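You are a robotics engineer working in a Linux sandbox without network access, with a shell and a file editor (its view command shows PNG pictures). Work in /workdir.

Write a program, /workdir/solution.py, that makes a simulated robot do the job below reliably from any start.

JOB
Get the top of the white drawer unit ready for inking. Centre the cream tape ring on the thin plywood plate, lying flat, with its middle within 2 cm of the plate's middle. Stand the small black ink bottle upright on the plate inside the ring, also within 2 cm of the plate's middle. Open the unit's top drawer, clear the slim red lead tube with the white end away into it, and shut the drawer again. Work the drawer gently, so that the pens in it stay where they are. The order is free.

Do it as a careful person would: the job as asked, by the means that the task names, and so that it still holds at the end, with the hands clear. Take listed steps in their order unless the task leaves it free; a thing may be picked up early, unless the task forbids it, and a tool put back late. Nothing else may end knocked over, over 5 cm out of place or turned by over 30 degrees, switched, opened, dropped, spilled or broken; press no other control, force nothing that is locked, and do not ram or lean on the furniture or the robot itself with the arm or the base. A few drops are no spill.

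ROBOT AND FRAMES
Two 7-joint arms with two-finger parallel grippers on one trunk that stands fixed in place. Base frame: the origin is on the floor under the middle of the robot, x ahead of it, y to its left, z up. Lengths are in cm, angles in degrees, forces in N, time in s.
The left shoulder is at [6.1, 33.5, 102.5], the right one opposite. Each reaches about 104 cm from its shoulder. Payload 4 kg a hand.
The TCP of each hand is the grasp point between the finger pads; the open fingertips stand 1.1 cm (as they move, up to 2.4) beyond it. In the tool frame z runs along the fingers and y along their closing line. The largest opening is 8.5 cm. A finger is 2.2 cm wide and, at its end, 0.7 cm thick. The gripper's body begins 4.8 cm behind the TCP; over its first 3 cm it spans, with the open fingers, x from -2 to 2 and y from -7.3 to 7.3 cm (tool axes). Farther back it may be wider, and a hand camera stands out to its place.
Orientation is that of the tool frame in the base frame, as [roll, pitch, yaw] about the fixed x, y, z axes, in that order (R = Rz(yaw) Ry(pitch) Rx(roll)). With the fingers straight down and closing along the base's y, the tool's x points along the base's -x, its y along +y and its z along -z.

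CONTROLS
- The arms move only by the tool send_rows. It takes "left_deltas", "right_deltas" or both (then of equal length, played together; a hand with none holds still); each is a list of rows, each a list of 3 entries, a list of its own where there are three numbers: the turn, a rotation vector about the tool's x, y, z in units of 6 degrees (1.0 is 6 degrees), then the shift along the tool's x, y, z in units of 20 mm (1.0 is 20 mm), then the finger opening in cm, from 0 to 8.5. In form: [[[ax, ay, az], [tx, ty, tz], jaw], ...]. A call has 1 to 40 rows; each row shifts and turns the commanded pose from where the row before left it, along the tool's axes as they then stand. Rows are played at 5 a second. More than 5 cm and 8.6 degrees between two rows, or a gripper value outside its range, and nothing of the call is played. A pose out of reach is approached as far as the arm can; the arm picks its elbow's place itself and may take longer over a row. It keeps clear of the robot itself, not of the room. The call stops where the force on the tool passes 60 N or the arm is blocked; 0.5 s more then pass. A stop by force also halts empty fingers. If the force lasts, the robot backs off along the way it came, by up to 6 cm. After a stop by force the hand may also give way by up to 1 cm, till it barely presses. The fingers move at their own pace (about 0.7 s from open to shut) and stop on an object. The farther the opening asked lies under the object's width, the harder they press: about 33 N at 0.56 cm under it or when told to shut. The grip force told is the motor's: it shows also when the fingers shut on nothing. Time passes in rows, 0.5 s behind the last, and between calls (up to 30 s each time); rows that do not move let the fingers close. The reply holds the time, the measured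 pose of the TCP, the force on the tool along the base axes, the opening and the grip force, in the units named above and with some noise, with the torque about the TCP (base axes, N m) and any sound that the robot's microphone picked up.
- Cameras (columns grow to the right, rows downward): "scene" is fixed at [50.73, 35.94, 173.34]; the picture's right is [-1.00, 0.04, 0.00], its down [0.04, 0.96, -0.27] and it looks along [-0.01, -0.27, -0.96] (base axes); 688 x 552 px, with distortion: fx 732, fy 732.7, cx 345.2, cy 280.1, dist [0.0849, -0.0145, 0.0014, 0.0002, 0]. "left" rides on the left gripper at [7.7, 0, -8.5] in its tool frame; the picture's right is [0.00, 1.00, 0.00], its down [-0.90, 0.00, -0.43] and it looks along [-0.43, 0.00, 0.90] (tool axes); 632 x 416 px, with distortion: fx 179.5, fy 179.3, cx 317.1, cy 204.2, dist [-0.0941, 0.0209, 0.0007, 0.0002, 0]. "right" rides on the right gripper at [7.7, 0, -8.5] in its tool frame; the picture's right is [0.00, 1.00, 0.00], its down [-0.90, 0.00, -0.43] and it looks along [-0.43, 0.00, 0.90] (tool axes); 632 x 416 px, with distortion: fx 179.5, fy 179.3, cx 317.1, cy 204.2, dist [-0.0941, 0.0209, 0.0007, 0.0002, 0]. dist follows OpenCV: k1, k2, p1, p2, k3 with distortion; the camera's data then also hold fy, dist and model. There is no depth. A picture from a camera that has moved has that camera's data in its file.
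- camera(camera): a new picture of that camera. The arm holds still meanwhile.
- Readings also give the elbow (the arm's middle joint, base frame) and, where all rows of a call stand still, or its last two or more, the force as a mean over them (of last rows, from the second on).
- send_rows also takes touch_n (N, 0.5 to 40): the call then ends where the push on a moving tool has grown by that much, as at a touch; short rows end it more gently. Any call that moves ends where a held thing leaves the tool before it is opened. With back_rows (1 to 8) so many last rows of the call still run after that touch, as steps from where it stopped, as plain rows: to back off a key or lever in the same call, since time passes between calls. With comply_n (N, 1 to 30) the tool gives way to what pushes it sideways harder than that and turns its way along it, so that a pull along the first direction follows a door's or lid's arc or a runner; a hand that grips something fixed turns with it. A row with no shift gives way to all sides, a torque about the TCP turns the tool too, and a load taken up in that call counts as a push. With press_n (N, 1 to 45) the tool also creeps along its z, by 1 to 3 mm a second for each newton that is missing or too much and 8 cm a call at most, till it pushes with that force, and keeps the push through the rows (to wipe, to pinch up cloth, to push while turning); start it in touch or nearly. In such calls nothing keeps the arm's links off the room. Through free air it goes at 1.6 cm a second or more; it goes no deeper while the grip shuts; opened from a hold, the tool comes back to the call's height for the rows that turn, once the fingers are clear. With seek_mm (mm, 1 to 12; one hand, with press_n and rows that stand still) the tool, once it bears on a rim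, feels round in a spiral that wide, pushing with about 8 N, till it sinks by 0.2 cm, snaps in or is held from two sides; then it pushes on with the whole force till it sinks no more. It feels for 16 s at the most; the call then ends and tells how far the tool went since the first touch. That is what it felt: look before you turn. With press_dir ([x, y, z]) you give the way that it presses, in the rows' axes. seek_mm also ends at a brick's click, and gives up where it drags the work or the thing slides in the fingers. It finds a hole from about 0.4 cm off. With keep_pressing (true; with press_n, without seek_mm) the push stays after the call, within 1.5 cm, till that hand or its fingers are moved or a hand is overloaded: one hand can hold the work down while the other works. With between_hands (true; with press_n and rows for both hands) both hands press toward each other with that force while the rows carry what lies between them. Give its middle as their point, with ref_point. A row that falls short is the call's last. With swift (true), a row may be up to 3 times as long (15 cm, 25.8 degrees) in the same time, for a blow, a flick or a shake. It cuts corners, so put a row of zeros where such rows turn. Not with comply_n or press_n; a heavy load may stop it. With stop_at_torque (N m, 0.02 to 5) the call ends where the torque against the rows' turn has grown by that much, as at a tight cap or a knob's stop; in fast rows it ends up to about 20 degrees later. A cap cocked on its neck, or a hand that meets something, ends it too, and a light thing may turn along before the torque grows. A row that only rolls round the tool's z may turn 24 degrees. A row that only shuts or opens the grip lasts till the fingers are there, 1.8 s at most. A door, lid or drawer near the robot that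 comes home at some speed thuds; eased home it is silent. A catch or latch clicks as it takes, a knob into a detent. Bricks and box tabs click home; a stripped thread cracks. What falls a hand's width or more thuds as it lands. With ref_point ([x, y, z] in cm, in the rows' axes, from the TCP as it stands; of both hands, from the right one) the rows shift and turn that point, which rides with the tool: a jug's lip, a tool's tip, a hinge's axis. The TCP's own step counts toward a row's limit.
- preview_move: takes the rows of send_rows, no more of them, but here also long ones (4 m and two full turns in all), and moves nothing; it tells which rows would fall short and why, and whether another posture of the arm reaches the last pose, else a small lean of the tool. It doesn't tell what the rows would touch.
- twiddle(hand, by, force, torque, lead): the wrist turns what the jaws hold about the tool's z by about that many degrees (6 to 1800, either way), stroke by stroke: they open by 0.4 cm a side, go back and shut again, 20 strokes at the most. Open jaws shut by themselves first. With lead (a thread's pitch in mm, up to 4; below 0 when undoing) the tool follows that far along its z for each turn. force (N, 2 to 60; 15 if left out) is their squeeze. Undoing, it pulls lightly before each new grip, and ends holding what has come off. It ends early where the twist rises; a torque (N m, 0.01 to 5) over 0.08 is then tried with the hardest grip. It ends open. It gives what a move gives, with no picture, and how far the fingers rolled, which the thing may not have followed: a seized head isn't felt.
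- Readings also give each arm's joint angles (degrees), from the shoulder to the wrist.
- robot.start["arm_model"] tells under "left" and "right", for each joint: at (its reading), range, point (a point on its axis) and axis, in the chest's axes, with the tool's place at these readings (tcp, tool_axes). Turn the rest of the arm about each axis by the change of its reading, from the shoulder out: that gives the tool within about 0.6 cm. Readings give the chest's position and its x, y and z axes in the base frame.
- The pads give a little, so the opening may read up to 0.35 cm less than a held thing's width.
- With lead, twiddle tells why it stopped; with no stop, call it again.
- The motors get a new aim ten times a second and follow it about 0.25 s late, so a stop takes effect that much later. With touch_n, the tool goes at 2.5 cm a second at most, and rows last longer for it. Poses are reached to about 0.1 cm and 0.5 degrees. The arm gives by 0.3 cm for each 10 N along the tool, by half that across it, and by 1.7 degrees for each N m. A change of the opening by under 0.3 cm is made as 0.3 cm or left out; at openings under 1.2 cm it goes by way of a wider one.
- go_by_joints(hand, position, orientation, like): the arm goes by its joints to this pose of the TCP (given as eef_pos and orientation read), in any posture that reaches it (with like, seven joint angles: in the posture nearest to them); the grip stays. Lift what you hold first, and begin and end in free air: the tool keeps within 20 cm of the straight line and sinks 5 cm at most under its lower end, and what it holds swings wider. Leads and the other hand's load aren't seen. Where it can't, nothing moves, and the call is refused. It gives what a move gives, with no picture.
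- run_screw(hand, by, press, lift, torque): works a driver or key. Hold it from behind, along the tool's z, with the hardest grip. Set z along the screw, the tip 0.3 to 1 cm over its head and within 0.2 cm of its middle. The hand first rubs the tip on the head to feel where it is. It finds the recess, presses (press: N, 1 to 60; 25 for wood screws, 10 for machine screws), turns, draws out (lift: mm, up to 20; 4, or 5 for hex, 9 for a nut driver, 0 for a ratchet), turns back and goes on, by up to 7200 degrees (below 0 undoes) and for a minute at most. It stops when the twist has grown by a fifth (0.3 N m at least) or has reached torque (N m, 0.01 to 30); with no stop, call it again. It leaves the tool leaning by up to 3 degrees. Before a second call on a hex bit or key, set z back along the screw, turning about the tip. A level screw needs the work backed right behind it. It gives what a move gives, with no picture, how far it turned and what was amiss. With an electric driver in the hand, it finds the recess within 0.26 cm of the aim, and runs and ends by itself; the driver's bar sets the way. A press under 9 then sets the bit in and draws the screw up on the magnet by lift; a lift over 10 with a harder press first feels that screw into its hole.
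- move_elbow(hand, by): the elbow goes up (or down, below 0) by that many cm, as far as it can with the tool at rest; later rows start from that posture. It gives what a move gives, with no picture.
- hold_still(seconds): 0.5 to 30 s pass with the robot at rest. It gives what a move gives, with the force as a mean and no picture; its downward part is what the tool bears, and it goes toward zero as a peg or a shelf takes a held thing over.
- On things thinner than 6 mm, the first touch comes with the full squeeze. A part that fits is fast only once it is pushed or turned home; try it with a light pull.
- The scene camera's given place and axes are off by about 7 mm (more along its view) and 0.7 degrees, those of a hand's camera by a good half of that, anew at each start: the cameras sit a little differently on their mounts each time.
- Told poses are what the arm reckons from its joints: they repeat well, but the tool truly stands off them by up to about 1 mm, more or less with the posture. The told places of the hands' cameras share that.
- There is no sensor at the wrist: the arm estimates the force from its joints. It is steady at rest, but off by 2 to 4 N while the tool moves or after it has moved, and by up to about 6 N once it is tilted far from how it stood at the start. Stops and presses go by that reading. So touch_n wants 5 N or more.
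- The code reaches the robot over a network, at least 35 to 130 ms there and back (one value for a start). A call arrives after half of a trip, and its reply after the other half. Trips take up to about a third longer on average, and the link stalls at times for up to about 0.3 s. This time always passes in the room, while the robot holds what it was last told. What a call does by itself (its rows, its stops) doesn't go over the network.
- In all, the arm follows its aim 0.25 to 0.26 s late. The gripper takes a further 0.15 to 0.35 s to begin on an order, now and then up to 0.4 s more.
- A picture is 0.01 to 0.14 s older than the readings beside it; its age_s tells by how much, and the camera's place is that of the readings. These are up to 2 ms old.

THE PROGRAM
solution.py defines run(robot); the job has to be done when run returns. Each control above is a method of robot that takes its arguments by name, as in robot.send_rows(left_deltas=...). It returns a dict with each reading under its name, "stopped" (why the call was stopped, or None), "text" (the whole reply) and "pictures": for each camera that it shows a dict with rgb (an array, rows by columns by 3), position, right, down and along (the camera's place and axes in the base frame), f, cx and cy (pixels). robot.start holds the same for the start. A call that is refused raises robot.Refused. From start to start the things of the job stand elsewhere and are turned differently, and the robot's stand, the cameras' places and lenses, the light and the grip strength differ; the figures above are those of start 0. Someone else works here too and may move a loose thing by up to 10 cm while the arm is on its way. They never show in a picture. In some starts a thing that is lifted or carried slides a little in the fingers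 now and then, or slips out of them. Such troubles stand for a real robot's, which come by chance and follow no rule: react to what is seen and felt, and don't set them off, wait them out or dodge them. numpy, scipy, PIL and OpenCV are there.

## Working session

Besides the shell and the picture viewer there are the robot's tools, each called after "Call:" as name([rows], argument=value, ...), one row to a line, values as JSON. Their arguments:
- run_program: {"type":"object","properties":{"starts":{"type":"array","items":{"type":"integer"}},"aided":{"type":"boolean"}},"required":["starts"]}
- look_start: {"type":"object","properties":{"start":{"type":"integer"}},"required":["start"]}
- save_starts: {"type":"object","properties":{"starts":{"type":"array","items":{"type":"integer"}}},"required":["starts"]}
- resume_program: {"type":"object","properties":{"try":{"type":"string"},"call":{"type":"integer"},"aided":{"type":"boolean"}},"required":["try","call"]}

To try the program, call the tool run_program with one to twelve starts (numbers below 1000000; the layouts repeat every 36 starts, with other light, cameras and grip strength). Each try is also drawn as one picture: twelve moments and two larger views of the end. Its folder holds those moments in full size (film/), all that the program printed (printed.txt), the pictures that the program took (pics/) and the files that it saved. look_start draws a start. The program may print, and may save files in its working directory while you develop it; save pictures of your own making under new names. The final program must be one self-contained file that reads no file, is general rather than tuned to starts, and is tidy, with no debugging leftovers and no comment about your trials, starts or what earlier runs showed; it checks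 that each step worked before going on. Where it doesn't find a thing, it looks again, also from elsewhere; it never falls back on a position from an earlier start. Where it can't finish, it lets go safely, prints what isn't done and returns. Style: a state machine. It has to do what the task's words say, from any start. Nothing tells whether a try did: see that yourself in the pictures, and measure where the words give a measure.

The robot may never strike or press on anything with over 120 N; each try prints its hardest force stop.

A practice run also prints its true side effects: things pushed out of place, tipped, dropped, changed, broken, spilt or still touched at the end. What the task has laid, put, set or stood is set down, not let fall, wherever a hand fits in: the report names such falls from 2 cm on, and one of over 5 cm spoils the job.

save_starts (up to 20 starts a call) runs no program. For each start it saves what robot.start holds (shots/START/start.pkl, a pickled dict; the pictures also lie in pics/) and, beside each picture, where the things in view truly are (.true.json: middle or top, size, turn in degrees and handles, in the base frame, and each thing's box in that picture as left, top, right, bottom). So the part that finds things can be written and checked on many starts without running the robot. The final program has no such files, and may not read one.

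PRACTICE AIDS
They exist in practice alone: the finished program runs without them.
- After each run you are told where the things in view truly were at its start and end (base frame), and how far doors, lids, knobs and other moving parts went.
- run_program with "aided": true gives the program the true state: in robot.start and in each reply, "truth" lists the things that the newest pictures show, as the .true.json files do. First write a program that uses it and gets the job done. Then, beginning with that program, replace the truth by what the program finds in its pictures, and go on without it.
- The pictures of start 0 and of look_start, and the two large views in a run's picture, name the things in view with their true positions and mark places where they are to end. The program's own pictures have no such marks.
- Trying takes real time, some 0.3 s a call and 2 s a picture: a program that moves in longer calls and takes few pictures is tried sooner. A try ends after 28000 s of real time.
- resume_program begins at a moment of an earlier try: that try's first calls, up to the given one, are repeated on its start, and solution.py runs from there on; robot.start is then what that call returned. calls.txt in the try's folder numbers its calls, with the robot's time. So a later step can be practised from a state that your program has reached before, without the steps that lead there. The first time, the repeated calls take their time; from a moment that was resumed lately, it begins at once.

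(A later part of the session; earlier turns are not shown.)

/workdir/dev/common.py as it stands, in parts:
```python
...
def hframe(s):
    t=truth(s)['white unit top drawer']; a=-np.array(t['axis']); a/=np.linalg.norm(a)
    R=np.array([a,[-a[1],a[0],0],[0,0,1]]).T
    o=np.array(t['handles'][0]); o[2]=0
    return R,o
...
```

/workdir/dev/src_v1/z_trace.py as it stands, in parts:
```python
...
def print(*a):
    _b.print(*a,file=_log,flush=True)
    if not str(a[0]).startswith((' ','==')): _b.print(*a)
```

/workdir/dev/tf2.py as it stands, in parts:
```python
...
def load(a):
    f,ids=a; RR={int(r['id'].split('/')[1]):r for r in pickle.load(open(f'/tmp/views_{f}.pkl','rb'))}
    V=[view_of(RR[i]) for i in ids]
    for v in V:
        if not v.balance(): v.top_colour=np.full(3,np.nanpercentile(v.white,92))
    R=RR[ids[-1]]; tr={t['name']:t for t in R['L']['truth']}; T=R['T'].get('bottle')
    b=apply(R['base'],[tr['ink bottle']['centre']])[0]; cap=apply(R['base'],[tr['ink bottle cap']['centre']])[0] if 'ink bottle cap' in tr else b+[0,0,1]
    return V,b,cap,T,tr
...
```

```bash
cd /workdir/dev; sed -n 1,330p src/c_vision.py
```

```text
# -------------------------------------------------------------------------------- pictures

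class View:
    """One picture, its camera's pose and the parts of it that the robot itself hides."""

    def __init__(self, camera, picture, body):
        self.camera = camera
        self.rgb = picture["rgb"].astype(np.float32)
        self.size = np.array(self.rgb.shape[1::-1])
        self.focal, self.middle = np.array([picture["f"], picture["fy"]]), np.array([picture["cx"], picture["cy"]])
        self.dist = np.array(picture["dist"], float)
        self.told = pose(picture["position"])
        self.told[:3, :3] = np.transpose([picture["right"], picture["down"], picture["along"]])
        self.pose = body.base @ self.told
        self.open_hand = camera in SIDES and body.gap(camera) > FULL_GAP - 0.1
        self.on_tool = np.linalg.inv(body.tcp(camera)) @ self.pose if camera in SIDES else None
        logs = np.log(self.rgb + 8)
        logs[self.hidden_pixels(body)] = np.nan
        self.logs, self.white, self.top_colour = logs, logs.min(axis=2), np.zeros(3)

    @property
    def eye(self):
        return self.pose[:3, 3]

    def rays(self, pixels):
        """Unit rays in the camera's axes."""
        flat = cv2.undistortPointsIter(((pixels - self.middle) / self.focal)[:, None], np.eye(3), self.dist,
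                                       None, None, (cv2.TERM_CRITERIA_COUNT, 30, 0))[:, 0]
        rays = np.c_[flat, np.ones(len(flat))]
        return rays / norm(rays)[:, None]

    def pixels(self, points):
        """Where the points show; those far outside the field get a place off the picture."""
        x, y, z = np.moveaxis(((points - self.eye) @ self.pose[:3, :3]).astype(np.float32), -1, 0)
        in_field = np.hypot(x, y) < z * 1.2 * norm(self.size / self.focal) / 2
        x, y = (np.where(in_field, value / np.maximum(z, 0.1), 0) for value in (x, y))
        (k1, k2, p1, p2, k3), r2 = self.dist.tolist(), x * x + y * y
        gain = 1 + r2 * (k1 + r2 * (k2 + r2 * k3))
        bent = np.stack([x * gain + 2 * p1 * x * y + p2 * (r2 + 2 * x * x),
                         y * gain + 2 * p2 * x * y + p1 * (r2 + 2 * y * y)], axis=-1)
        return np.where(in_field[..., None], bent * self.focal + self.middle, -99)

    def colours(self, points):
        return sample(self.logs, self.pixels(points)) - self.top_colour

    def balance(self):
        """Take the lit part of the top as white; gives whether enough of it is in view."""
        colours = sample(self.logs, self.pixels(grid(np.arange(1, TOP_DEPTH), np.arange(-17, 18), [TOP_Z])))
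        colours = colours[np.isfinite(colours[:, 0])]
        if len(colours) < 60 or self.eye[2] < TOP_Z + 7:
            return False
        self.top_colour = np.median(colours[colours[:, 2] >= np.median(colours[:, 2])], axis=0)
        return True

    def hidden_pixels(self, body):
        columns, rows = np.arange(2.0, self.size[0], 4), np.arange(2.0, self.size[1], 4)
        rays = self.rays(grid(rows, columns)[:, ::-1]) @ self.pose[:3, :3].T
        centres, radii = (np.concatenate(parts) for parts in zip(*map(body.spheres, SIDES)))
        radii = radii + (1.0 if self.camera == "scene" else 0.3)
        lines = centres - self.eye
        outside = norm(lines) > radii + 1.5
        lines, radii = lines[outside], radii[outside]
        hidden = (rays @ lines.T > np.sqrt(norm(lines) ** 2 - radii ** 2)).any(axis=1)
        hidden = hidden.reshape(len(rows), len(columns)).astype(np.uint8)
        hidden = cv2.dilate(hidden, np.ones((3, 3), np.uint8))
        return cv2.resize(hidden, tuple(self.size.tolist()), interpolation=cv2.INTER_NEAREST) > 0


def sample(layer, pixels):
    """The layer's values at the pixels; NaN where nothing is known."""
    count = pixels[..., 0].size
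    places = np.resize(pixels.astype(np.float32), (count // 4096 + 1, 4096, 2))
    values = cv2.remap(layer, places, None, cv2.INTER_LINEAR, borderValue=(np.nan,) * 4)
    return values.reshape(-1, *layer.shape[2:])[:count].reshape(pixels.shape[:-1] + layer.shape[2:])


# ------------------------------------------------------------------------ finding the unit

CORNERS = np.array([[0, TOP_HALF_WIDTH, TOP_Z], [0, -TOP_HALF_WIDTH, TOP_Z],
                    [TOP_DEPTH, -TOP_HALF_WIDTH, TOP_Z], [TOP_DEPTH, TOP_HALF_WIDTH, TOP_Z]])
EDGES = np.roll(CORNERS, -1, axis=0) - CORNERS      # front, right, back, left


def search_top(views):
    """The best match for a white rectangle of the top's size whose front faces the robot.

    The views are still in the robot's frame. Gives the score and the unit's pose.
    """
    xs, ys = np.arange(15.0, 170), np.arange(-110.0, 110)
    depth, width = int(TOP_DEPTH), int(2 * TOP_HALF_WIDTH)
    best = 0.0, np.eye(4)
    for yaw in range(-120, 121, 3):
        points, score = apply(pose(z=yaw), grid(xs, ys, [TOP_Z])), 0
        for view in views:
            white = sample(view.white, view.pixels(points)).reshape(len(xs), len(ys))
            lit = np.nan_to_num(np.clip((white - np.nanpercentile(view.white[::8, ::8], 92) + 0.8) / 0.4, -1, 1))
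            steps = [np.nan_to_num(np.clip(np.gradient(white, axis=axis) * 3, -1, 1)) for axis in (0, 1)]
            ends, flanks, face = (cv2.boxFilter(values, -1, size, anchor=(0, 0), normalize=False) for values, size in (
                (steps[0], (width, 1)), (steps[1], (1, depth)), (lit, (width, depth))))
            score = score + (2 * ends[:-depth, :-width] - ends[depth:, :-width] + flanks[:-depth, :-width]
                             - flanks[:-depth, width:] + face[:-depth, :-width] / 40)
        row, column = np.unravel_index(score.argmax(), score.shape)
        if score.max() > best[0]:
            best = score.max(), pose(z=yaw) @ pose((xs[row], ys[column] + TOP_HALF_WIDTH, 0))
    return best


def edge_points(view, reach):
    """Where the top's outline shows within reach pixels of its place: edge numbers and rays."""
    edge, share = grid(range(4), np.linspace(0.03, 0.97, 28)).T
    edge = edge.astype(int)
    points = CORNERS[edge] + share[:, None] * EDGES[edge]
    along = EDGES[edge] / norm(EDGES[edge])[:, None]
    pixels = view.pixels(points)
    outward = (view.pixels(points + 0.2 * along) - pixels) @ [[0, 1], [-1, 0]]
    outward /= np.maximum(norm(outward), 1e-6)[:, None]
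    offsets = np.arange(-reach - 2, reach + 3.1, 0.5)
    profiles = sample(view.white, pixels[:, None] + offsets[:, None] * outward[:, None])
    drops = 1 - np.exp(profiles[:, 4:] - profiles[:, :-4])
    first = np.argmax(drops > 0.13, axis=1)
    # Seen from straight above, the front edge merges with the drawer below it.
    slope = view.eye[0] / (view.eye[2] - TOP_Z)
    usable = ((edge > 0) | (abs(slope - 0.1) > 0.35)) & (first > 0) & (first < len(offsets) - 12)
    found = []
    for i in np.flatnonzero(usable):
        span = slice(first[i] + 1, first[i] + 11)
        fall = np.maximum(-np.diff(np.exp(profiles[i, span])), 0) ** 2
        if np.isfinite(profiles[i, :span.stop]).all():
            found.append([edge[i], *pixels[i] + outward[i] * np.average(offsets[span][1:] - 0.25, weights=fall + 1e-9)])
    found = np.array(found).reshape(-1, 3)
    return found[:, 0].astype(int), view.rays(found[:, 1:]) if len(found) else found


def finger_middles(view, mount):
    """Points (camera's axes) that show halfway between the lower edges of the open pads."""
    spots, steps = grid([-PAD_HALF_WIDTH], [0], np.linspace(-1.8, 0.4, 6)), np.arange(-0.8, 0.81, 0.05)
    from_tool = np.linalg.inv(view.on_tool @ mount)
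    across = np.multiply.outer(np.outer((-1, 1), FULL_GAP / 2 + steps), [0, 1, 0])
    bright = sample(view.rgb.mean(axis=2), view.pixels(apply(view.pose @ from_tool, spots[:, None, None] + across)))
    fall = np.maximum(-np.diff(bright), 0) ** 2 + 1e-9
    left, right = (fall @ steps[1:] / fall.sum(axis=2)).T
    sharp = (bright[..., :3].min(axis=2) > 1.8 * bright[..., -3:].max(axis=2)).all(axis=1)
    return apply(from_tool, spots + np.outer(right - left, [0, 0.5, 0]))[sharp]


class Calibration:
    """Fits the unit's pose and each camera's mounting error to the top's outline and the fingers."""

    CAMERAS = ("scene",) + SIDES
    MOUNT = np.array([0.35, 0.35, 0.6, 0.3, 0.3, 0.3])      # usual error: shift, then turn
    SPREAD = np.r_[5, 5, 5, 1.8 * MOUNT, MOUNT, MOUNT]

    def __init__(self, unit):
        self.rough = unit
        self.values = np.zeros(len(self.SPREAD))
        self.outlines, self.fingers = [], []

    def base(self, values):
        """The robot's frame in the unit's frame."""
        return np.linalg.inv(self.rough @ pose((*values[:2], 0), z=values[2]))

    def mount(self, values, camera):
        shift, turn = values[3:].reshape(3, 2, 3)[self.CAMERAS.index(camera)]
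        T = pose(shift)
        T[:3, :3] = cv2.Rodrigues(np.radians(turn))[0]
        return T

    def count(self, camera):
        return sum(outline[0] == camera for outline in self.outlines)

    def place(self, view):
        view.pose = self.base(self.values) @ view.told @ self.mount(self.values, view.camera)

    def misfits(self, values):
        """How far each point lies off its place, in about pixels."""
        base, mounts = self.base(values), {camera: self.mount(values, camera) for camera in self.CAMERAS}
        parts = [apply(on_tool @ mounts[camera], points)[:, 1].repeat(6) * 17
                 for camera, on_tool, points in self.fingers]
        for camera, told, edge, rays in self.outlines:
            T = base @ told @ mounts[camera]
            normals = np.cross(CORNERS - T[:3, 3], EDGES)
            normals = normals / norm(normals)[:, None] @ T[:3, :3]
            parts.append((rays * normals[edge]).sum(axis=1) * (500 if camera == "scene" else 180))
        return np.concatenate(parts)

    def learn(self, views):
        """Add the views' outlines, sought ever more narrowly; gives how many points fit."""
        outlines, fingers = self.outlines, self.fingers
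        for reach, slack in ((16, 2.0), (8, 1.0), (4, 0.5)):
            for view in views:
                self.place(view)
            new = [(view.camera, view.told, *edge_points(view, reach)) for view in views]
            self.outlines = outlines + new
            self.fingers = fingers + [(view.camera, view.on_tool, finger_middles(view, self.mount(self.values, view.camera)))
                                      for view in views if view.open_hand]

            def costs(values):
                misfits = self.misfits(values)
                return np.r_[np.sign(misfits) * np.sqrt(np.log1p((misfits / slack) ** 2)), values / self.SPREAD]

            self.values = least_squares(costs, self.values, xtol=1e-3, ftol=1e-4).x
        for view in views:
            self.place(view)
        count = sum(len(edge) for _, _, edge, _ in new)
        return np.sum(np.abs(self.misfits(self.values)[::-1][:count]) < 1)


# ---------------------------------------------------------------------- finding the things

class Thing(namedtuple("Thing", "x y yaw base lean doubt")):
    """A thing's middle, its turn, the height it rests on, its lean, and how far its place may be off."""

    @property
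    def xy(self):
        return np.array(self[:2])

    @property
    def pose(self):
        return np.array(self[:5])

    @property
    def askew(self):
        """Whether it has fallen over or stands on the ring's wall."""
        return self.lean != 0 or self.base > TOP_Z + 1.4


def placed(local, poses):
    """Points or directions (m x 3) turned by the yaw of each pose (x, y, yaw, base, lean)."""
    cos, sin = direction(poses[:, 2]).T[..., None]
    x, y, z = local.T
    return np.stack([cos * x - sin * y, sin * x + cos * y, z + 0 * cos], axis=-1)


def origins(poses):
    return poses[:, None, [0, 1, 3]]


def circle(count):
    return np.c_[direction(np.arange(count) * 360 / count), np.zeros(count)]


def slab_outline(length, width, height, counts):
    """Makes the outline of a flat box: points and outward normals for each pose."""
    sides = [grid(np.linspace(-0.9, 0.9, counts[0]), (-1, 1), [0]), grid((-1, 1), np.linspace(-0.7, 0.7, counts[1]), [0])]
    local = np.vstack(sides) * [length / 2, width / 2, 0]
    outward = np.vstack([sides[0] * [0, 1, 0], sides[1] * [1, 0, 0]])

    def outline(eye, poses):
        points, normals = origins(poses) + placed(local, poses), placed(outward, poses)
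        points[..., 2] += height * (((eye - points) * normals).sum(axis=-1) < 0)
        return points, normals
    return outline


def handle_outline(eye, poses):
    """Both flanks of the handle's bar and of its two posts."""
    bar = grid([BAR_X], np.linspace(-6.5, 6.5, 8), [0])
    posts = grid(BAR_X + np.array([0.8, 1.3, 1.8, 2.3]), (-BAR_HALF_LENGTH, BAR_HALF_LENGTH), [0])
    points = origins(poses) + np.vstack([bar, posts])
    across = np.cross(points - eye, np.repeat([[0, 1, 0], [1, 0, 0]], 8, axis=0))
    across = np.hstack([across, -across]) / np.tile(norm(across), 2)[..., None]
    return np.hstack([points, points]) + BAR_WIDTH / 2 * across, across


def ring_outline(eye, poses):
    """Both rims of the ring's upper face."""
    local = np.vstack([RING_RADIUS * circle(28), RING_BORE * circle(24)]) + [0, 0, RING_HEIGHT]
    return origins(poses) + local, np.vstack([circle(28), -circle(24)])[None]


def bottle_frames(poses):
    """The bottle's frame for each pose: at its foot, with z along it; it leans toward the yaw."""
    T = np.tile(np.eye(4), (len(poses), 1, 1))
    T[:, :3, :3] = Rotation.from_euler("ZY", poses[:, [2, 4]], degrees=True).as_matrix()
    cos, sin = direction(np.abs(poses[:, 4])).T
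    T[:, :2, 3] = poses[:, :2] - BOTTLE_HEIGHT / 2 * T[:, :2, 2]
    T[:, 2, 3] = poses[:, 3] + np.maximum(BOTTLE_RADIUS * sin, CAP_RADIUS * sin - BOTTLE_HEIGHT * cos)
    return T


def bottle_outline(foot):
    """Makes the outline of the bottle from the height foot up: its rims' hull and its flanks."""
    profile = [(BOTTLE_PROFILE[0][0], foot), *BOTTLE_PROFILE]
    rims = np.vstack([radius * circle(24) + [0, 0, height] for radius, height in profile])
    # Off the label: height, radius, and the least slant of the sight at which it stands free.
    heights = np.array([foot + 0.3, 3.8, 4.0, 4.2, 4.4, 5.8, 6.2, 6.6])
    radii = np.interp(heights, *np.transpose(profile)[::-1])
    slants = np.array([0.25, 0.25, 0.25, 0.25, 0.25, 0.8, 0.68, 0.6])
    sides, heights, radii, slants = (np.hstack(pair)[:, None] for pair in (
        (-np.ones(8), np.ones(8)), (heights,) * 2, (radii,) * 2, (slants,) * 2))

    def outline(eye, poses):
        frames = bottle_frames(poses)
        lines = apply(frames, rims) - eye
        ahead, axis = lines.mean(axis=1, keepdims=True), frames[:, None, :3, 2]
        ahead /= norm(ahead)[..., None]
        across = np.cross(ahead, axis) + 1e-9
        slant = norm(across)[..., None]
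        across /= slant
        fan = circle(16)[:, :1] * across + circle(16)[:, 1:2] * np.cross(ahead, across)
        extents = fan @ np.swapaxes(lines / (lines @ np.swapaxes(ahead, 1, 2)), 1, 2)
        hull = eye + np.take_along_axis(lines, extents.argmax(axis=2)[..., None], axis=1)
        flanks = frames[:, None, :3, 3] + heights * axis + sides * radii * across
        free = slant > slants
        return np.hstack([hull, np.where(free, flanks, hull)]), np.hstack([fan, np.where(free, sides * across, fan)])
    return outline


def ramp(values, low, high):
    return np.clip((values - low) / (high - low), 0, 1)


# Colours are logarithms of red, green and blue, less those of the white top.
def redness(colours):
    return colours[..., 0] - colours[..., 1]


def yellowness(colours):
    return colours[..., 1] - colours[..., 2]


def warmth(colours):
    return colours[..., 0] - colours[..., 2]


def darkness(colours):
    return -colours.max(axis=-1)


def is_tan(colours):
```

```bash
cd /workdir/dev; sed -n 330,620p src/c_vision.py; cat src/z_trace.py src/z_dump.py
```

```text
def is_tan(colours):
    return ramp(yellowness(colours), 0.04, 0.1) * ramp(redness(colours), 0.45, 0.3)


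def is_pale(colours):
    return ramp(darkness(colours), 1.5, 1.1) * ramp(redness(colours), 0.45, 0.3) * ramp(yellowness(colours), -0.12, -0.04)


def is_red(colours):
    return ramp(redness(colours) - np.abs(yellowness(colours)), 0.03, 0.13)


def is_black(colours):
    return ramp(darkness(colours), 0.45, 0.9) * ramp(warmth(colours), 0.5, 0.3)


def is_brass(colours):
    return ramp(warmth(colours), 0.1, 0.3) * ramp(darkness(colours), 0.3, 0.6)


def tan_step(inner, outer):
    return yellowness(inner - outer) / 0.15


def cream_step(inner, outer):
    return np.maximum((inner - outer)[..., 2] / 0.2, yellowness(inner - outer) / 0.12)


def red_step(inner, outer):
    return redness(inner - outer) / 0.3


def dark_step(inner, outer):
    return darkness(inner - outer) / 1.1


def brass_step(inner, outer):
    return np.maximum((outer - inner).mean(axis=-1), warmth(inner - outer)) / 0.4


# What a thing looks like: the outlines that it may show, its colour, the step that this colour
# makes across them and the score that it needs; a circle (radius, height) on which the colour
# is sure to show, and the grid of places and turns to seek it on.
Model = namedtuple("Model", "outlines colour step least core stride yaws", defaults=[(0, 0), 0, [0]])
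MODELS = {
    "plate": Model([slab_outline(PLATE_LENGTH, PLATE_WIDTH, PLATE_HEIGHT, (14, 8))], is_tan, tan_step,
                   0.5, (4.5, PLATE_HEIGHT), 1.0, range(-90, 90, 9)),
    "ring": Model([ring_outline], is_pale, cream_step, 0.55, (3.2, RING_HEIGHT), 0.5),
    "tube": Model([slab_outline(TUBE_RED, TUBE_WIDTH, TUBE_HEIGHT, (12, 3))], is_red, red_step,
                  0.45, (0.6, TUBE_HEIGHT), 0.5, range(-90, 90, 6)),
    "bottle": Model([bottle_outline(0.1), bottle_outline(LABEL_TOP)], is_black, dark_step, 0.45, (1.2, 4.4), 0.4),
    "handle": Model([handle_outline], is_brass, brass_step, 0.3),
}
TOP = (0, TOP_DEPTH), (-TOP_HALF_WIDTH, TOP_HALF_WIDTH)
ANYWHERE = (-np.inf, np.inf), (-np.inf, np.inf)
TRAVELS = np.arange(-0.5, DRAWER_TRAVEL + 8, 0.05)
LOYALTY = 0.1       # by this much a new place has to beat the known one
SURE = 0.75         # with this score it counts even where the known place is out of sight


def colours_against(view, points, height, bounds):
    """The colours of the points that are seen against the surface of that height and bounds."""
    (low, high), lines = np.transpose(bounds), points - view.eye
    behind = view.eye[:2] + lines[..., :2] * (height - view.eye[2]) / lines[..., 2:]
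    return np.where(((behind > low) & (behind < high)).all(axis=-1, keepdims=True), view.colours(points), np.nan)


def match(view, model, poses, spacing, bounds):
    """How well the outline shows at each pose (0 to 1), and which share of it is in view."""
    steps = np.nan
    for outline in model.outlines:
        points, normals = outline(view.eye, poses)
        inner = view.colours(points - spacing * normals)
        outer = colours_against(view, points + spacing * normals, origins(poses)[..., 2:], bounds)
        steps = np.fmax(steps, np.tanh(1.5 * model.step(inner, outer)) * model.colour(inner))
    share = np.isfinite(steps).mean(axis=1)
    return np.nan_to_num(steps).mean(axis=1) / np.maximum(share, 0.7), share


Sighting = namedtuple("Sighting", "score share pose distance")


def rate(view, model, spot, bounds):
    """The sighting of the model at one pose."""
    distance = norm(origins(spot[None])[0, 0] - view.eye)
    score, share = match(view, model, spot[None], np.clip(1.5 * distance / view.focal[0], 0.2, 0.45), bounds)
    return Sighting(score[0], share[0], spot, distance)


def joint_scores(views, model, poses, spacing, bounds):
    """The poses' mean scores in the views; the finer a view shows them, the more it counts."""
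    def scores(part):
        pixels = np.array([norm(origins(part)[0, 0] - view.eye) / view.focal[0] for view in views])
        each = [match(view, model, part, max(spacing, 0.8 * pixel), bounds)[0] for view, pixel in zip(views, pixels)]
        return np.average(each, axis=0, weights=1 / pixels)

    return np.concatenate([scores(part) for part in np.array_split(poses, len(poses) // 2000 + 1)])


def climb(views, model, spot, strides, bounds, settle):
    """The best pose near the spot, by ever shorter strides; settle puts poses on the ground."""
    steps = grid(*[np.unique([-stride, 0, stride]) for stride in strides])
    for scale in 0.6 * 0.75 ** np.arange(11):
        near = settle(spot + scale * steps)
        spot = near[joint_scores(views, model, near, scale * strides[0], bounds).argmax()]
    return spot


def locate(view, model, bounds, ground, known=None):
    """The best sighting of the model, upright, within the bounds.

    ground(xy) gives the heights that things rest on; known is the pose where it was before.
    """
    def resting(poses):
        return np.c_[poses[:, :3], ground(poses[:, :2]), np.zeros(len(poses))]

    def refined(spot):
        strides = model.stride, model.stride, 0.8 * np.ptp(model.yaws[:2]), 0, 0
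        return rate(view, model, climb([view], model, spot, strides, bounds, resting), bounds)

    sightings = [Sighting(0.0, 0.0, np.zeros(5), np.inf)]
    if known is not None:
        again = refined(known)
        sightings.append(again._replace(score=again.score + LOYALTY))
    spots = grid(*(np.arange(low + 0.5, high, model.stride) for low, high in bounds))
    probes = np.c_[spots, ground(spots) + model.core[1]][:, None] + model.core[0] * circle(8)
    spots = spots[(model.colour(view.colours(probes)) > 0.5).sum(axis=1) >= 2]
    if len(spots):
        poses = resting(np.c_[np.repeat(spots, len(model.yaws), axis=0), np.tile(model.yaws, len(spots))])
        scores = joint_scores([view], model, poses, 0.8 * model.stride, bounds)
        for _ in range(5):
            best = poses[scores.argmax()]
            scores = np.where(norm(poses[:, :2] - best[:2]) < 0.9, -1, scores)
            sightings.append(refined(best))
    return max(sightings, key=lambda sighting: sighting.score)


def fit_bottle(views, known=None):
    """The bottle's score and pose, however it leans. It takes views from different sides."""
    model = MODELS["bottle"]

    def resting(poses):
        return np.c_[poses[:, :3], poses[:, 3].clip(TOP_Z, TOP_Z + PLATE_HEIGHT + RING_HEIGHT), poses[:, 4]]

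    def oddness(poses):
        return 0.08 * (ramp(np.abs(poses[:, 4]), 20, 40) + ramp(poses[:, 3] - TOP_Z, 0.5, 1.5))

    points = grid(np.arange(1, TOP_DEPTH, 0.5), np.arange(-17, 17.1, 0.5), TOP_Z + np.arange(1.5, 7.6))
    balls = points[:, None] + 0.8 * np.vstack([np.eye(3), -np.eye(3)])
    black = sum(np.nan_to_num(is_black(colours_against(view, balls, TOP_Z, TOP))).mean(axis=1) for view in views)
    blot = points[(black > black.max() - 0.1) & (norm(points - points[black.argmax()]) < 6)]
    xs, ys = np.median(blot, axis=0)[:2, None] + np.arange(-3, 3.1, 0.5)
    bases = TOP_Z + 0.2, TOP_Z + 0.2 + RING_HEIGHT
    poses = np.vstack([grid(xs, ys, [0], bases, [0]),
                       grid(xs[::2], ys[::2], range(0, 360, 24), bases, (55, 72, 90, 108))])
    scores = joint_scores(views, model, poses, 0.6, TOP) - oddness(poses)
    ends = apply(bottle_frames(poses), grid([0], [0], (0, BOTTLE_HEIGHT)))
    seeds = [] if known is None else [known]
    for _ in range(8):
        seeds.append(poses[scores.argmax()])
        scores = np.where(norm(ends - ends[scores.argmax()]).max(axis=1) < 1.8, -1, scores)
    fits = np.array([climb(views, model, seed, (0.6, 0.6, 12, 0.6, 12), TOP, resting) for seed in seeds])
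    scores = joint_scores(views, model, fits, 0.2, TOP)
    best = np.argmax(scores - oddness(fits))
    return scores[best], fits[best]


class Scene:
    """What is known of the drawer and the things; each picture brings it up to date."""

    NAMES = ("plate", "ring", "bottle", "tube")

    def __init__(self):
        self.things = {}        # those on the top
        self.travel = None      # how far the drawer stands out
        self.votes = 0 * TRAVELS    # what speaks for each travel, from all pictures so far
        self.lane = None        # the free part of the drawer's floor, from right to left
        self.stowed = False     # the tube was seen in the drawer
        self.views = []         # the latest pictures of the top

    def thing(self, name):
        if name not in self.things:
            raise Setback(f"the {name} is not seen where it was")
        return self.things[name]

    def ground(self, xy):
        if "plate" not in self.things:
            return np.full(len(xy), TOP_Z)
        plate = self.things["plate"]
        local = (xy - plate.xy) @ direction([plate.yaw, plate.yaw + 90]).T
        return TOP_Z + PLATE_HEIGHT * (np.abs(local) < (PLATE_LENGTH / 2, PLATE_WIDTH / 2)).all(axis=1)

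    def update(self, view):
        """Take in a picture; gives the names of what it shows."""
        seen = set()
        if view.eye[2] > TOP_Z + 8:
            self.views = self.views[-2:] + [view]
            seen = {name for name in self.NAMES if self.track(view, name)}
        if self.track_handle(view):
            seen.add("handle")
        if "tube" in self.things:
            self.stowed = False
        elif self.tube_in_drawer(view):
            self.stowed = True
            seen.add("tube")
        return seen

    def sight(self, view, name):
        """The best sighting of a thing that stands or lies properly on the top."""
        old = self.things.get(name)
        ground = (lambda xy: np.full(len(xy), TOP_Z)) if name == "plate" else self.ground
        return locate(view, MODELS[name], TOP, ground, old.pose if old else None)

    def is_gone(self, view, name):
        """Whether the thing's known place is in view and empty."""
        there = rate(view, MODELS[name], self.things[name].pose, TOP)
        return there.share > 0.75 and there.score < 0.15 and there.distance < 60

    def track(self, view, name):
        """Seek a thing on the top, and keep the better of the old and the new measurement."""
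        old = self.things.get(name)
        if old and old.askew:
            return self.gauge_bottle()
        sighting = self.sight(view, name)
        if sighting.score < MODELS[name].least:
            if old and self.is_gone(view, name):
                del self.things[name]
            return False
        new = Thing(*sighting.pose, doubt=0.012 * sighting.distance / min(sighting.score, 0.9))
        if old and name == "tube":
            new = new._replace(yaw=old.yaw + (new.yaw - old.yaw + 90) % 180 - 90)
        shift = norm(new.xy - old.xy) if old else np.inf
        if old and shift > 2 * max(new.doubt, old.doubt) and sighting.score < SURE and not self.is_gone(view, name):
            return False
        if shift > 1.5 * new.doubt or new.doubt < old.doubt:
            self.things[name] = new
        return True

    def gauge_bottle(self):
        """Fit the bottle to the latest pictures together: one alone cannot tell whether it is askew."""
        if len(self.views) < 2:
            return False
        old = self.things.get("bottle")
        score, (x, y, yaw, base, lean) = fit_bottle(self.views, old.pose if old else None)
        if score < MODELS["bottle"].least:
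            return False
        new = Thing(x, y, yaw + 180 * (lean < 0), base, abs(lean) if abs(lean) > 30 else 0, doubt=1.0)
        if new.askew:
            self.things["bottle"] = new
        elif not old or old.askew or norm(new.xy - old.xy) > 2:
            self.things["bottle"] = new._replace(base=self.ground(new.xy[None])[0])
        return True

    def track_handle(self, view):
        """Seek the top drawer's handle; a lower one may mimic it, but not alike from all sides."""
        if view.eye[0] > 2 - (self.travel or 0):
            return False
        spacings = np.maximum(0.2, 1.2 * norm(view.eye - grid(BAR_X - TRAVELS, [0], [BAR_Z])) / view.focal[0])
        scores = match(view, MODELS["handle"], grid(-TRAVELS, [0], [0], [BAR_Z], [0]), spacings[:, None, None], ANYWHERE)[0]
        self.votes = self.votes + scores * (TRAVELS < 3 - view.eye[0])
        best = self.votes.argmax()
        if scores[best] < MODELS["handle"].least:
            return False
        self.travel = max(TRAVELS[best], 0.0)
        return True

    def reckon(self, travel):
        """Take the drawer's travel from the hand that has moved it."""
        self.travel = travel
        self.votes = np.maximum(1 - np.abs(TRAVELS - travel) / 1.5, 0)

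    def tube_in_drawer(self, view):
        """Seek the tube where the floor was free; a red pencil elsewhere looks much like it."""
        if self.lane is None or self.travel < TUBE_RED or view.eye[0] > 0 or view.eye[2] < TOP_Z + 5:
            return False
        floor = (FRONT_THICKNESS - self.travel, 3.0), self.lane
        return locate(view, MODELS["tube"], floor, lambda xy: np.full(len(xy), FLOOR_Z)).score > MODELS["tube"].least

    def free_spots(self, view):
        """Places for the tube on the drawer's floor, lengthwise, each with a cost for clutter."""
        front = FRONT_THICKNESS - self.travel
        spots = grid(front + np.array([10, 8.5, 11.5]), (-6.5, -5, -2.5, 0, 2.5, 5, 6.5))
        floor = grid(np.arange(front + 1, 0, 0.25), np.arange(-12.5, 12.6, 0.25), [FLOOR_Z + 0.4])
        colours = view.colours(floor)
        clutter = (np.ptp(colours, axis=1) > 0.45) | (darkness(colours) > 1.5)
        costs = np.exp(-np.abs(spots[:, 1:] - floor[:, 1]) / 2.5) @ clutter / 15 + np.abs(spots[:, 0] - front - 10) / 10
        self.lane = np.clip(spots[costs.argmin(), 1] + np.array([-7, 7]), -FLOOR_HALF_WIDTH, FLOOR_HALF_WIDTH)
        return [(costs[i] - costs.min(), spots[i]) for i in np.argsort(costs)[:5] if costs[i] < costs.min() + 3]




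# ---- development trace ----
import time as _time
def _trace():
    op=Job.plan
    def plan(self,*a):
        t=_time.process_time(); p=op(self,*a)
        print('  plan',p.arm.side,[np.round(c,1).tolist() if not isinstance(c,bool) else c for c in p.choice],'cost %.1f'%p.cost,'q',np.degrees(p.postures[0]).round().astype(int).tolist(),'cpu %.1f'%(_time.process_time()-t)); return p
    Job.plan=plan
    osend=Body.send
    def send(self,side,rows,**k):
        s=osend(self,side,rows,**k); r=self.reading
        print('    t%.0f'%r['clock'],side[0],len(rows),k or '',self.tcp(side)[:3,3].round(2).tolist(),'F',r[side+'_force'],'gap',r[side+'_finger_gap'],r[side+'_finger_force'],(s or '')[:75],[l for l in r['text'].split('\n') if 'sound' in l or 'heard' in l] or ''); return s
    Body.send=send
    oh=Body.hop
    def hop(self,side,goal):
        q=self.joints(side); oh(self,side,goal)
        print('    t%.0f hop'%self.reading['clock'],side,np.degrees(goal-q).round().astype(int).tolist(),'err %.1f'%np.degrees(np.abs(goal-self.joints(side)).max()))
    Body.hop=hop
    for s in State:
        f=getattr(Job,s.name.lower(),None)
        if f and s is not State.CHOOSE:
            def g(self,f=f,s=s):
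                print('==',s.name); self.now=s.name; return f(self)
            setattr(Job,s.name.lower(),g)
_trace()

import builtins as _b
_log=open('log.txt','w')
def print(*a):
    _b.print(*a,file=_log,flush=True)
    if not str(a[0]).startswith((' ','==')): _b.print(*a)


# ---- development dump: pictures, readings and (where given) errors against the truth ----
import pickle as _pickle
_NM={'drafting tape':'ring','plywood blank':'plate','ink bottle':'bottle','lead tube':'tube'}
def _truth(B,truth):
    T={}
    for t in truth or []:
        if t['name']=='white unit top drawer': T['travel']=t['now']
        if t['name'] in _NM and 'centre' in t:
            p=apply(B,[t['centre']])[0]
            if abs(p[1])>19 or p[2]>85 or (t['name']=='lead tube' and p[2]<68 and p[1]>4): continue
            T[_NM[t['name']]]=np.r_[p[:2],t['yaw']+bearing(B[:,0]),t['foot_top_z'][0],t['tilt']]
    return T
def _dump():
    n=[0]
    def picture(self,camera):
        r=self.robot.camera(camera=camera); n[0]+=1; self.last=r.get('truth')
        pic=dict(r['pictures'][camera]); pic['rgb']=cv2.imencode('.png',pic['rgb'])[1]
        _pickle.dump(dict(pic=pic,truth=self.last,side=camera,reading={k:v for k,v in self.body.reading.items() if k not in('pictures','truth','text')},things={k:tuple(v) for k,v in self.scene.things.items()},travel=self.scene.travel,state=self.now,held=self.held),open(f'look_{n[0]:02d}.pkl','wb'))
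        return View(camera,r['pictures'][camera],self.body)
    Job.picture=picture
    notes=[]
    osight=Scene.sight
    def sight(self,view,name):
        s=osight(self,view,name); notes.append('%s %.2f/%.1f'%(name[:2],s.score,s.share)); return s
    Scene.sight=sight
    olook=Job.look
    def look(self):
        notes.clear(); t=_time.process_time(); seen=olook(self); S=self.scene; T=_truth(self.body.base,self.last); out=[]
        for k,v in S.things.items():
            e=''
            if k in T:
                d=v.xy-T[k][:2]
                if k=='tube': d=np.array([abs(d@direction(T[k][2]))-0.65,d@direction(T[k][2]+90)])
                e=' e%.2f'%norm(d)+('!!' if norm(d)>0.5 else '')
            out.append('%s%s(%.1f,%.1f%s)%s'%(k[:2],'*'*(k not in seen),*v.xy,',%.0f'%v.yaw if k=='tube' else ',%.0f,%.1f,L%.0f'%v[2:5] if v.askew else '',e))
        print('  look',n[0],self.side[0],self.view.eye.round().astype(int).tolist(),'tr',None if S.travel is None else round(S.travel,2),'H' if 'handle' in seen else '-','(%.2f)'%T['travel'] if 'travel' in T else '','stowed'*S.stowed,' '.join(out),'|',' '.join(notes),'cpu%.1f'%(_time.process_time()-t))
        return seen
    Job.look=look
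    omoved=Job.has_moved
    def has_moved(self,name):
        notes.clear(); m=omoved(self,name); print('  look',n[0],'moved?',m,*notes); return m
    Job.has_moved=has_moved
    global fit_bottle
    ofit=fit_bottle
    def fit_bottle(views,known=None):
        sc,p=ofit(views,known); print('  fit',len(views),'%.2f'%sc,p.round(1).tolist()); return sc,p
    ofs=Scene.free_spots
    def free_spots(self,view):
        s=ofs(self,view); print('  spots',[(round(float(c),2),p.round(1).tolist()) for c,p in s]); return s
    Scene.free_spots=free_spots
_dump()
def run(robot):
    _pickle.dump({k:v for k,v in robot.start.items()},open('start.pkl','wb'))
    Job(robot).run()
```

```bash
cd /workdir/dev; cat src/z_hop.py; ls ../runs/015_start9 | head -30; cat ../runs/015_start9/printed.txt | tail -20; cat mock.py; cat room.py | head -60
```

```text
# ---- development probe of go_by_joints ----
import pickle
def run(robot):
    J=Job(robot); body=J.body; J.find_unit(); rng=np.random.default_rng(1); out=[]
    solids=J.free_solids()
    for side in SIDES:
        arm=body.arms[side]; oc,orr=body.spheres(other(side))
        def gap_at(q):
            c,r=arm.spheres(q,8.5); return np.minimum(arm.gap_to(solids,c,r),sphere_gap(c,r,oc,orr)-2)
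        for k in range(220):
            a=body.joints(side)
            for _ in range(3000):
                g=a+np.radians(rng.uniform(-35,35,7))
                if arm.joint_room(g)<6: continue
                gp=gap_at(joint_line(a,g))
                if gp[-1]<3 or gp.min()<min(2,gp[0]-0.2): continue
                tr=arm.forward(np.linspace(a,g,9))[0][:,:3,3]
                if norm(tr-np.linspace(tr[0],tr[-1],9)).max()>12 or tr[:,2].min()<min(tr[0,2],tr[-1,2])-3: continue
                break
            else: break
            T=np.linalg.inv(body.base)@arm.forward(g)[0][0]
            yaw, pitch, roll = np.degrees([np.arctan2(T[1, 0], T[0, 0]), np.arcsin(np.clip(-T[2, 0], -1, 1)),np.arctan2(T[2, 1], T[2, 2])]).tolist()
            try: body.reading=robot.go_by_joints(hand=side,position=T[:3,3].tolist(),orientation=[roll,pitch,yaw],like=np.degrees(g).tolist()); why=body.reading['stopped']
            except robot.Refused as e: why='refused '+str(e)
            out.append((side,a,g,body.joints(side),why,body.joints(other(side))))
            pickle.dump(out,open('hops.pkl','wb'))
calls.txt
film
film.png
hops.pkl
log.txt
pics
printed.txt
solution.py
"""Kinematic mock of the robot with perfect perception: checks planning on all layouts."""
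import sys,io,contextlib,time,os
os.environ['OPENBLAS_NUM_THREADS']='1'
import numpy as np
import common
src=''.join(open('/workdir/dev/src/'+f).read() for f in('a_head.py','b_arm.py','c_vision.py','d_job.py','z_trace.py','z_aided.py'))
src=src[:src.index('import builtins as _b')]+src[src.index('# ---- development stand-in'):]
exec(compile(src,'sol','exec'))
class Mock:
    class Refused(Exception): pass
    def __init__(m,s,shake=0,seed=0):
        m.start=dict(common.start(s)); m.th=common.truth(s); m.start['truth']=list(m.th.values())
        m.arms={h:Arm(h,m.start) for h in SIDES}; m.q={h:np.radians(m.start[h+'_joint angles']) for h in SIDES}
        m.gap={h:8.5 for h in SIDES}; m.held=None; m.t=0; m.worst=99; m.job=None
        if shake:
            rng=np.random.default_rng(seed); R,o=common.hframe(s)
            n=rng.choice(['lead tube','ink bottle','drafting tape']); t=m.th[n]
            for _ in range(200):
                p=np.array(t['centre'])+np.r_[direction(rng.uniform(0,360))*rng.uniform(4,10),0]; u=R.T@(p-o); yaw=t['yaw']+(rng.uniform(-30,30) if n=='lead tube' else 0)
                pts=p[:2]+(np.outer(np.linspace(-6,6,7),direction(yaw)) if n=='lead tube' else np.zeros((1,2))); r={'lead tube':1,'ink bottle':1.8,'drafting tape':4}[n]
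                U=(np.c_[pts,pts[:,0]*0]-o)@R
                if U[:,0].min()<3.4+r or abs(U[:,1]).max()>18-r: continue
                sol=[solid(v['centre'],v['yaw'],np.array(v['size'][:2])/2,(0,100)) for k,v in m.th.items() if k!=n and k in('lead tube','ink bottle','drafting tape','plywood blank') and not(n=='drafting tape' and k=='plywood blank')]
                if clearance(np.c_[pts,pts[:,0]*0+70],r,sol)>0.5: t['centre']=p.tolist(); t['yaw']=yaw; print('moved',n,u.round(1),round(yaw)); break
    def reply(m,stopped=None):
        r=dict(stopped=stopped,text='',clock=m.t)
        for h in SIDES:
            T=m.arms[h].forward(m.q[h])[0][0]
            r[h+'_eef_pos']=T[:3,3].tolist(); r[h+'_orientation']=Rotation.from_matrix(T[:3,:3]).as_euler('xyz',degrees=True).tolist()
            r[h+'_joint angles']=np.degrees(m.q[h]).tolist(); r[h+'_finger_gap']=m.gap[h]; r[h+'_finger_force']=30 if m.held else 0; r[h+'_force']=[]
        return r
    def send_rows(m,left_deltas=None,right_deltas=None,**k):
        h='left' if left_deltas else 'right'; a=m.arms[h]; T=a.forward(m.q[h])[0][0]; m.t+=0.6
        for r,t,j in left_deltas or right_deltas:
            assert norm(np.array(r))*6<=8.6 and norm(np.array(t))*2<=5
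            D=pose(np.array(t)*2); D[:3,:3]=Rotation.from_rotvec(np.array(r)*6,degrees=True).as_matrix(); T0=T; T=T@D; m.t+=0.2
            m.q[h]=a.step(m.q[h][None],T,3)[0]
            if a.joint_room(m.q[h])<0: print('LIMIT!',np.degrees(m.q[h]).round())
            if m.held and j>m.gap[h]: m.held=None
            if not m.held:
                if j<m.gap[h]-0.1:
                    for n,w in(('lead tube',1.6),('ink bottle',3.2),('drafting tape',7.6),('white unit top drawer',.9)):
                        t_=m.th[n]; c=np.array(t_['handles'][0] if 'handles' in t_ else t_['centre'])
                        if norm(c-apply(T,[[0,0,1.2]])[0])<3.5 and j<w: m.held=n; j=w; t_['yaw']=bearing(T[:,1])+90
                m.gap[h]=j
            elif m.held=='white unit top drawer':
                t_=m.th[m.held]; ax=np.array(t_['axis']); ax=ax/norm(ax); d=max((T-T0)[:3,3]@ax,-t_['now']); t_['now']+=d; t_['handles']=[(t_['handles'][0]+d*ax).tolist()]
            else:
                t_=m.th[m.held]; M=T@np.linalg.inv(T0); c=apply(M,[t_['centre']])[0]; dz=c[2]-t_['centre'][2]
                t_['centre']=c.tolist(); t_['yaw']+=bearing(M[:,0]); t_['foot_top_z']=[z+dz for z in t_['foot_top_z']]
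        if not m.held or m.held!='white unit top drawer':
            for n in('lead tube','ink bottle','drafting tape'):
                if n!=m.held:
                    f=m.th[n]['foot_top_z']; z=min((58.8,70.0,70.4),key=lambda z:abs(z-f[0]-0.15)); m.th[n]['foot_top_z']=[z,z+f[1]-f[0]]
        return m.reply()
    def go_by_joints(m,hand,position,orientation,like):
        q=np.radians(like); m.t+=0.8+np.degrees(np.abs(q-m.q[hand]).max())/20; m.q[hand]=q; return m.reply()
    def camera(m,camera): return dict(truth=list(m.th.values()),pictures={camera:{}})
open_=open
def one(a):
    s,shake=a; buf=io.StringIO(); t=time.process_time()
    with contextlib.redirect_stdout(buf):
        m=Mock(s,shake,s+100*shake)
        try: Aided(m).run()
        except Exception as e:
            import traceback; print('CRASH',traceback.format_exc())
    o=buf.getvalue(); open_(f'/tmp/mock_{s}_{shake}.txt','w').write(o)
    L=o.split('\n'); out=[]; st=''
    for l in L:
        if l.startswith('=='): st=l[3:7]; last=None
        elif l.startswith('  plan'): last=l; out.append(st+':'+l.split()[1][0]+l[l.index('['):l.index('] cost')+1].replace(' ','').replace('False','F')) if st not in('SURV',) else out.append(l.split()[1][0]+l[l.index("["):l.index("] cost")+1].replace(" ",""))
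        elif l and not l.startswith(' '): out.append('<'+l[:70]+'>')
    return f'{s} t{m.t:.0f} cpu{time.process_time()-t:.0f} hops{o.count(" hop ")} '+' '.join(out)
if __name__=='__main__':
    from multiprocessing import Pool
    shake=int(sys.argv[1]); S=[int(x) for x in sys.argv[2:]] or range(36)
    with Pool(2) as p:
        for r in p.imap(one,[(s,shake) for s in S]): print(r[:420],flush=True)
from common import *
def R_(s,uv):
    c=start(s)['pictures']['scene'];R,o=hframe(s)
    return R.T@(c['position']-o),R.T@ray(c,[uv])[0]
def m(s,x,y):
    i=s%12; return s,((x-(i%4)*516)/0.75,(y-(i//4)*414)/0.75)
def T(name,l):
    p,e=tri([R_(*a) for a in l]);print(name,p.round(1),e)
T('pole top',[m(0,430,231),m(8,42,1106),m(11,1570,1139),m(12,74,69),m(13,993,175),m(21,566,932),m(22,1122,873),m(29,656,772),m(28,161,805),m(31,1615,500),m(30,1103,460)])
T('pole foot',[m(0,297,333),m(11,1757,1137),m(12,213,245),m(22,1127,1063),m(10,1210,1098),m(6,1236,680),m(28,232,727)])
T('FL corner',[m(0,312,265),m(1,830,175),m(2,1354,186),m(3,1817,191),m(4,205,581),m(5,708,592),m(9,838,1027),m(25,776,181),m(28,252,705)])
T('FR corner',[m(0,181,149),m(1,677,259),m(2,1201,245),m(3,1742,362),m(4,337,716),m(5,845,699),m(9,681,1042),m(25,773,370),m(28,276,524)])
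T('BL corner',[m(10,1157,878),m(21,674,855),m(22,1252,838),m(8,64,858)])
T('BR corner',[m(10,1275,853),m(22,1381,843),m(5,1012,483),m(6,1350,428),m(30,1400,446)])
T('board corner',[m(0,213,52),m(1,591,196),m(2,1132,177),m(7,1629,601),m(9,638,962),m(13,725,44),m(29,914,543)])
for s in range(36):
    R,o=hframe(s);st=start(s);t=truth(s)
    f=lambda p:(R.T@(np.array(p)-o)).round(1).tolist()
    print(s,'base',f([0,0,0])[:2],round(np.degrees(np.arctan2(R[1,0],R[0,0]))),'tube',f(t['lead tube']['centre'])[:2],round((t['lead tube']['yaw']-np.degrees(np.arctan2(R[1,0],R[0,0]))+90)%180-90),'L',f(st['left_eef_pos']),'Lel',f(st['left_elbow']),np.round(st['left_orientation']),np.round(st['right_orientation']))
print({k:f(v['centre']) for k,v in t.items()})
```

```bash
cd /workdir; ls shots | head -50; python3 -c "
import json,glob,collections
names=collections.Counter()
for f in glob.glob('shots/*/pics/*.true.json'):
    d=json.load(open(f))
    L=d if isinstance(d,list) else d.get('things',d)
    for t in L: names[t['name']]+=1
print(names)
"
```

```text
0
1
10
11
12
13
14
15
16
17
18
19
2
20
21
22
23
24
25
26
27
28
29
3
30
31
32
33
34
35
4
5
6
7
8
9
Counter({'drafting tape': 111, 'plywood blank': 108, 'ink bottle': 108, 'white unit top drawer': 108, 'lead tube': 108, 'ink bottle cap': 105, 'folded drafting arm protractor head': 93, 'brochure': 69, 'folded drafting arm': 27, 'casement catalogue': 9, 'stair catalogue': 9, 'white unit second drawer': 6, 'rural architecture book': 3, 'magazine file': 3, 'sketch book': 3, 'stove catalogue': 3, 'lettering machine write button': 3, 'lettering machine p key': 3, 'lettering machine o key': 3, 'lettering machine l key': 3, 'lettering machine clear key': 3, 'lettering machine i key': 3, 'lettering machine k key': 3, 'lettering machine u key':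 3, 'lettering machine j key': 3, 'lettering machine m key': 3, 'lettering machine y key': 3, 'ironwork catalogue': 3})
```

```bash
cd /workdir/dev; cat common.py; python3 - <<'E'
import json,glob,numpy as np
from common import *
seen={}
for s in range(36):
    R,o=hframe(s)
    for f in glob.glob(f'/workdir/shots/{s}/pics/*.true.json'):
        d=json.load(open(f)); L=d if isinstance(d,list) else d.get('things',d)
        for t in L:
            if 'centre' in t and t['name'] not in seen:
                seen[t['name']]=1
                print(s,t['name'],(R.T@(np.array(t['centre'])-o)).round(1),t.get('size'),t.get('foot_top_z'),round(t.get('yaw',0)-np.degrees(np.arctan2(R[1,0],R[0,0]))))
for s in range(36):
    R,o=hframe(s); print(s,(R.T@(-o)).round(0)[:2],round(-np.degrees(np.arctan2(R[1,0],R[0,0]))),end=' | ')
E
grep -rh "red file" /workdir/runs/*/*.txt | head -3
```

```text
import json,pickle,numpy as np,cv2
def start(s): return pickle.load(open(f'/workdir/shots/{s}/start.pkl','rb'))
def truth(s):
    th={}
    for c in ['left','right','scene']:
        for t in json.load(open(f'/workdir/shots/{s}/pics/000_{c}.true.json'))['things']:
            if t['name']=='drafting tape' and t['centre'][2]>80: continue
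            th[t['name']]=t
    return th
def hframe(s):
    t=truth(s)['white unit top drawer']; a=-np.array(t['axis']); a/=np.linalg.norm(a)
    R=np.array([a,[-a[1],a[0],0],[0,0,1]]).T
    o=np.array(t['handles'][0]); o[2]=0
    return R,o
def proj(c,P):
    P=np.asarray(P,float); d=P-np.array(c['position'])
    z=d@np.array(c['along']); x=d@np.array(c['right'])/z; y=d@np.array(c['down'])/z
    k1,k2,p1,p2,k3=c['dist']; r2=x*x+y*y; g=1+k1*r2+k2*r2*r2+k3*r2**3
    return np.stack([c['f']*(x*g+2*p1*x*y+p2*(r2+2*x*x))+c['cx'],c['fy']*(y*g+p1*(r2+2*y*y)+2*p2*x*y)+c['cy']],-1)
def ray(c,uv):
    K=np.array([[c['f'],0,c['cx']],[0,c['fy'],c['cy']],[0,0,1]])
    p=cv2.undistortPointsIter(np.array(uv,float).reshape(-1,1,2),K,np.array(c['dist'],float),None,None,(3,50,1e-9)).reshape(-1,2)
    d=p[:,:1]*np.array(c['right'])+p[:,1:]*np.array(c['down'])+np.array(c['along'])
    return d/np.linalg.norm(d,axis=1,keepdims=True)
def tri(rays):
    A=np.zeros((3,3));b=np.zeros(3)
    for o,d in rays:
        M=np.eye(3)-np.outer(d,d);A+=M;b+=M@o
    p=np.linalg.solve(A,b)
    return p,[round(float(np.linalg.norm(np.cross(p-o,d))),2) for o,d in rays]
def loadpic(path):
    c=json.load(open(path+'.json')); c['rgb']=cv2.imread(path+'.png')[...,::-1].copy(); return c
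0 drafting tape [30.5  2.2 71.3] [7.6, 7.6, 1.9] [70.4, 72.3] -90
0 plywood blank [30.5  4.9 70.2] [16.0, 11.0, 0.4] [70.0, 70.4] 0
0 ink bottle [ 15.6 -12.   73.3] [3.2, 3.2, 6.6] [70.0, 76.6] -90
0 white unit top drawer [23.8 -0.1 61. ] None None -45
0 lead tube [15.6  0.5 70.4] [13.0, 1.6, 0.9] [70.0, 70.9] -158
0 ink bottle cap [ 15.6 -12.   76.2] [2.1, 2.1, 1.5] [75.5, 77.0] -90
0 folded drafting arm protractor head [  6.8 -35.5  76.6] None None -45
0 brochure [30.3 43.4 71.2] [14.8, 21.0, 0.4] [71.0, 71.4] -90
0 folded drafting arm [ 26.5 -35.   75.3] [20.8, 48.8, 9.6] [70.5, 80.1] -103
4 white unit second drawer [21.6  0.1 49.9] None None -45
10 casement catalogue [  6.6 -62.4  85.8] [0.5, 21.5, 30.0] [70.8, 100.8] -91
10 stair catalogue [  6.1 -63.2  86. ] [0.8, 22.5, 30.5] [70.8, 101.3] -91
10 ironwork catalogue [  6.6 -65.6  85.5] [1.0, 21.5, 29.5] [70.8, 100.3] -91
17 rural architecture book [  5.9 -68.   86. ] [1.4, 22.8, 30.5] [70.8, 101.3] -91
17 magazine file [  5.3 -66.7  86.2] [10.5, 25.0, 31.5] [70.5, 102.0] -91
17 sketch book [  5.3 -70.8  88.3] [1.1, 23.8, 35.0] [70.8, 105.8] -91
22 lettering machine write button [28.7 89.2 81.2] None None -45
22 lettering machine p key [25.  88.5 81.2] None None -45
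22 lettering machine o key [25.  91.3 81.2] None None -45
22 lettering machine l key [22.1 90.3 81.2] None None -45
22 lettering machine clear key [19.4 89.2 81.2] None None -45
22 lettering machine i key [25.  94.  81.2] None None -45
22 lettering machine k key [22.1 93.1 81.2] None None -45
22 lettering machine u key [25.  96.8 81.2] None None -45
22 lettering machine j key [22.1 96.  81.2] None None -45
22 lettering machine m key [19.4 95.  81.2] None None -45
22 lettering machine y key [25.  99.6 81.2] None None -45
30 stove catalogue [  6.3 -66.7  85.8] [0.8, 22.0, 30.0] [70.8, 100.8] -91
0 [-36.  33.] -45 | 1 [-46.  33.] -90 | 2 [-46.  38.] -45 | 3 [-42.  33.] -45 | 4 [-42.  33.] -45 | 5 [-62.   3.] 0 | 6 [-47.  28.] -45 | 7 [-42.  33.] -45 | 8 [-47.  33.] -45 | 9 [-42.  43.] -45 | 10 [-56. -12.] 0 | 11 [-42.  33.] -45 | 12 [-42.  38.] -45 | 13 [-47.  33.] -45 | 14 [-42.  33.] -45 | 15 [-42.  33.] -45 | 16 [-47.  33.] -45 | 17 [-56.  -2.] 0 | 18 [-42.  33.] -45 | 19 [-36.  38.] -45 | 20 [-36.  33.] -45 | 21 [-42.  33.] -45 | 22 [-47.  28.] -45 | 23 [-42.  33.] -45 | 24 [-42.  33.] -45 | 25 [-36.  33.] -45 | 26 [-42.  38.] -45 | 27 [-42.  33.] -45 | 28 [-37.  38.] -45 | 29 [-46.  33.] -45 | 30 [-56.   8.] 0 | 31 [-41.  28.] -45 | 32 [-42.  33.] -45 | 33 [-47.  38.] -45 | 34 [-42.  33.] -45 | 35 [-42.  33.] -45 | 
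```

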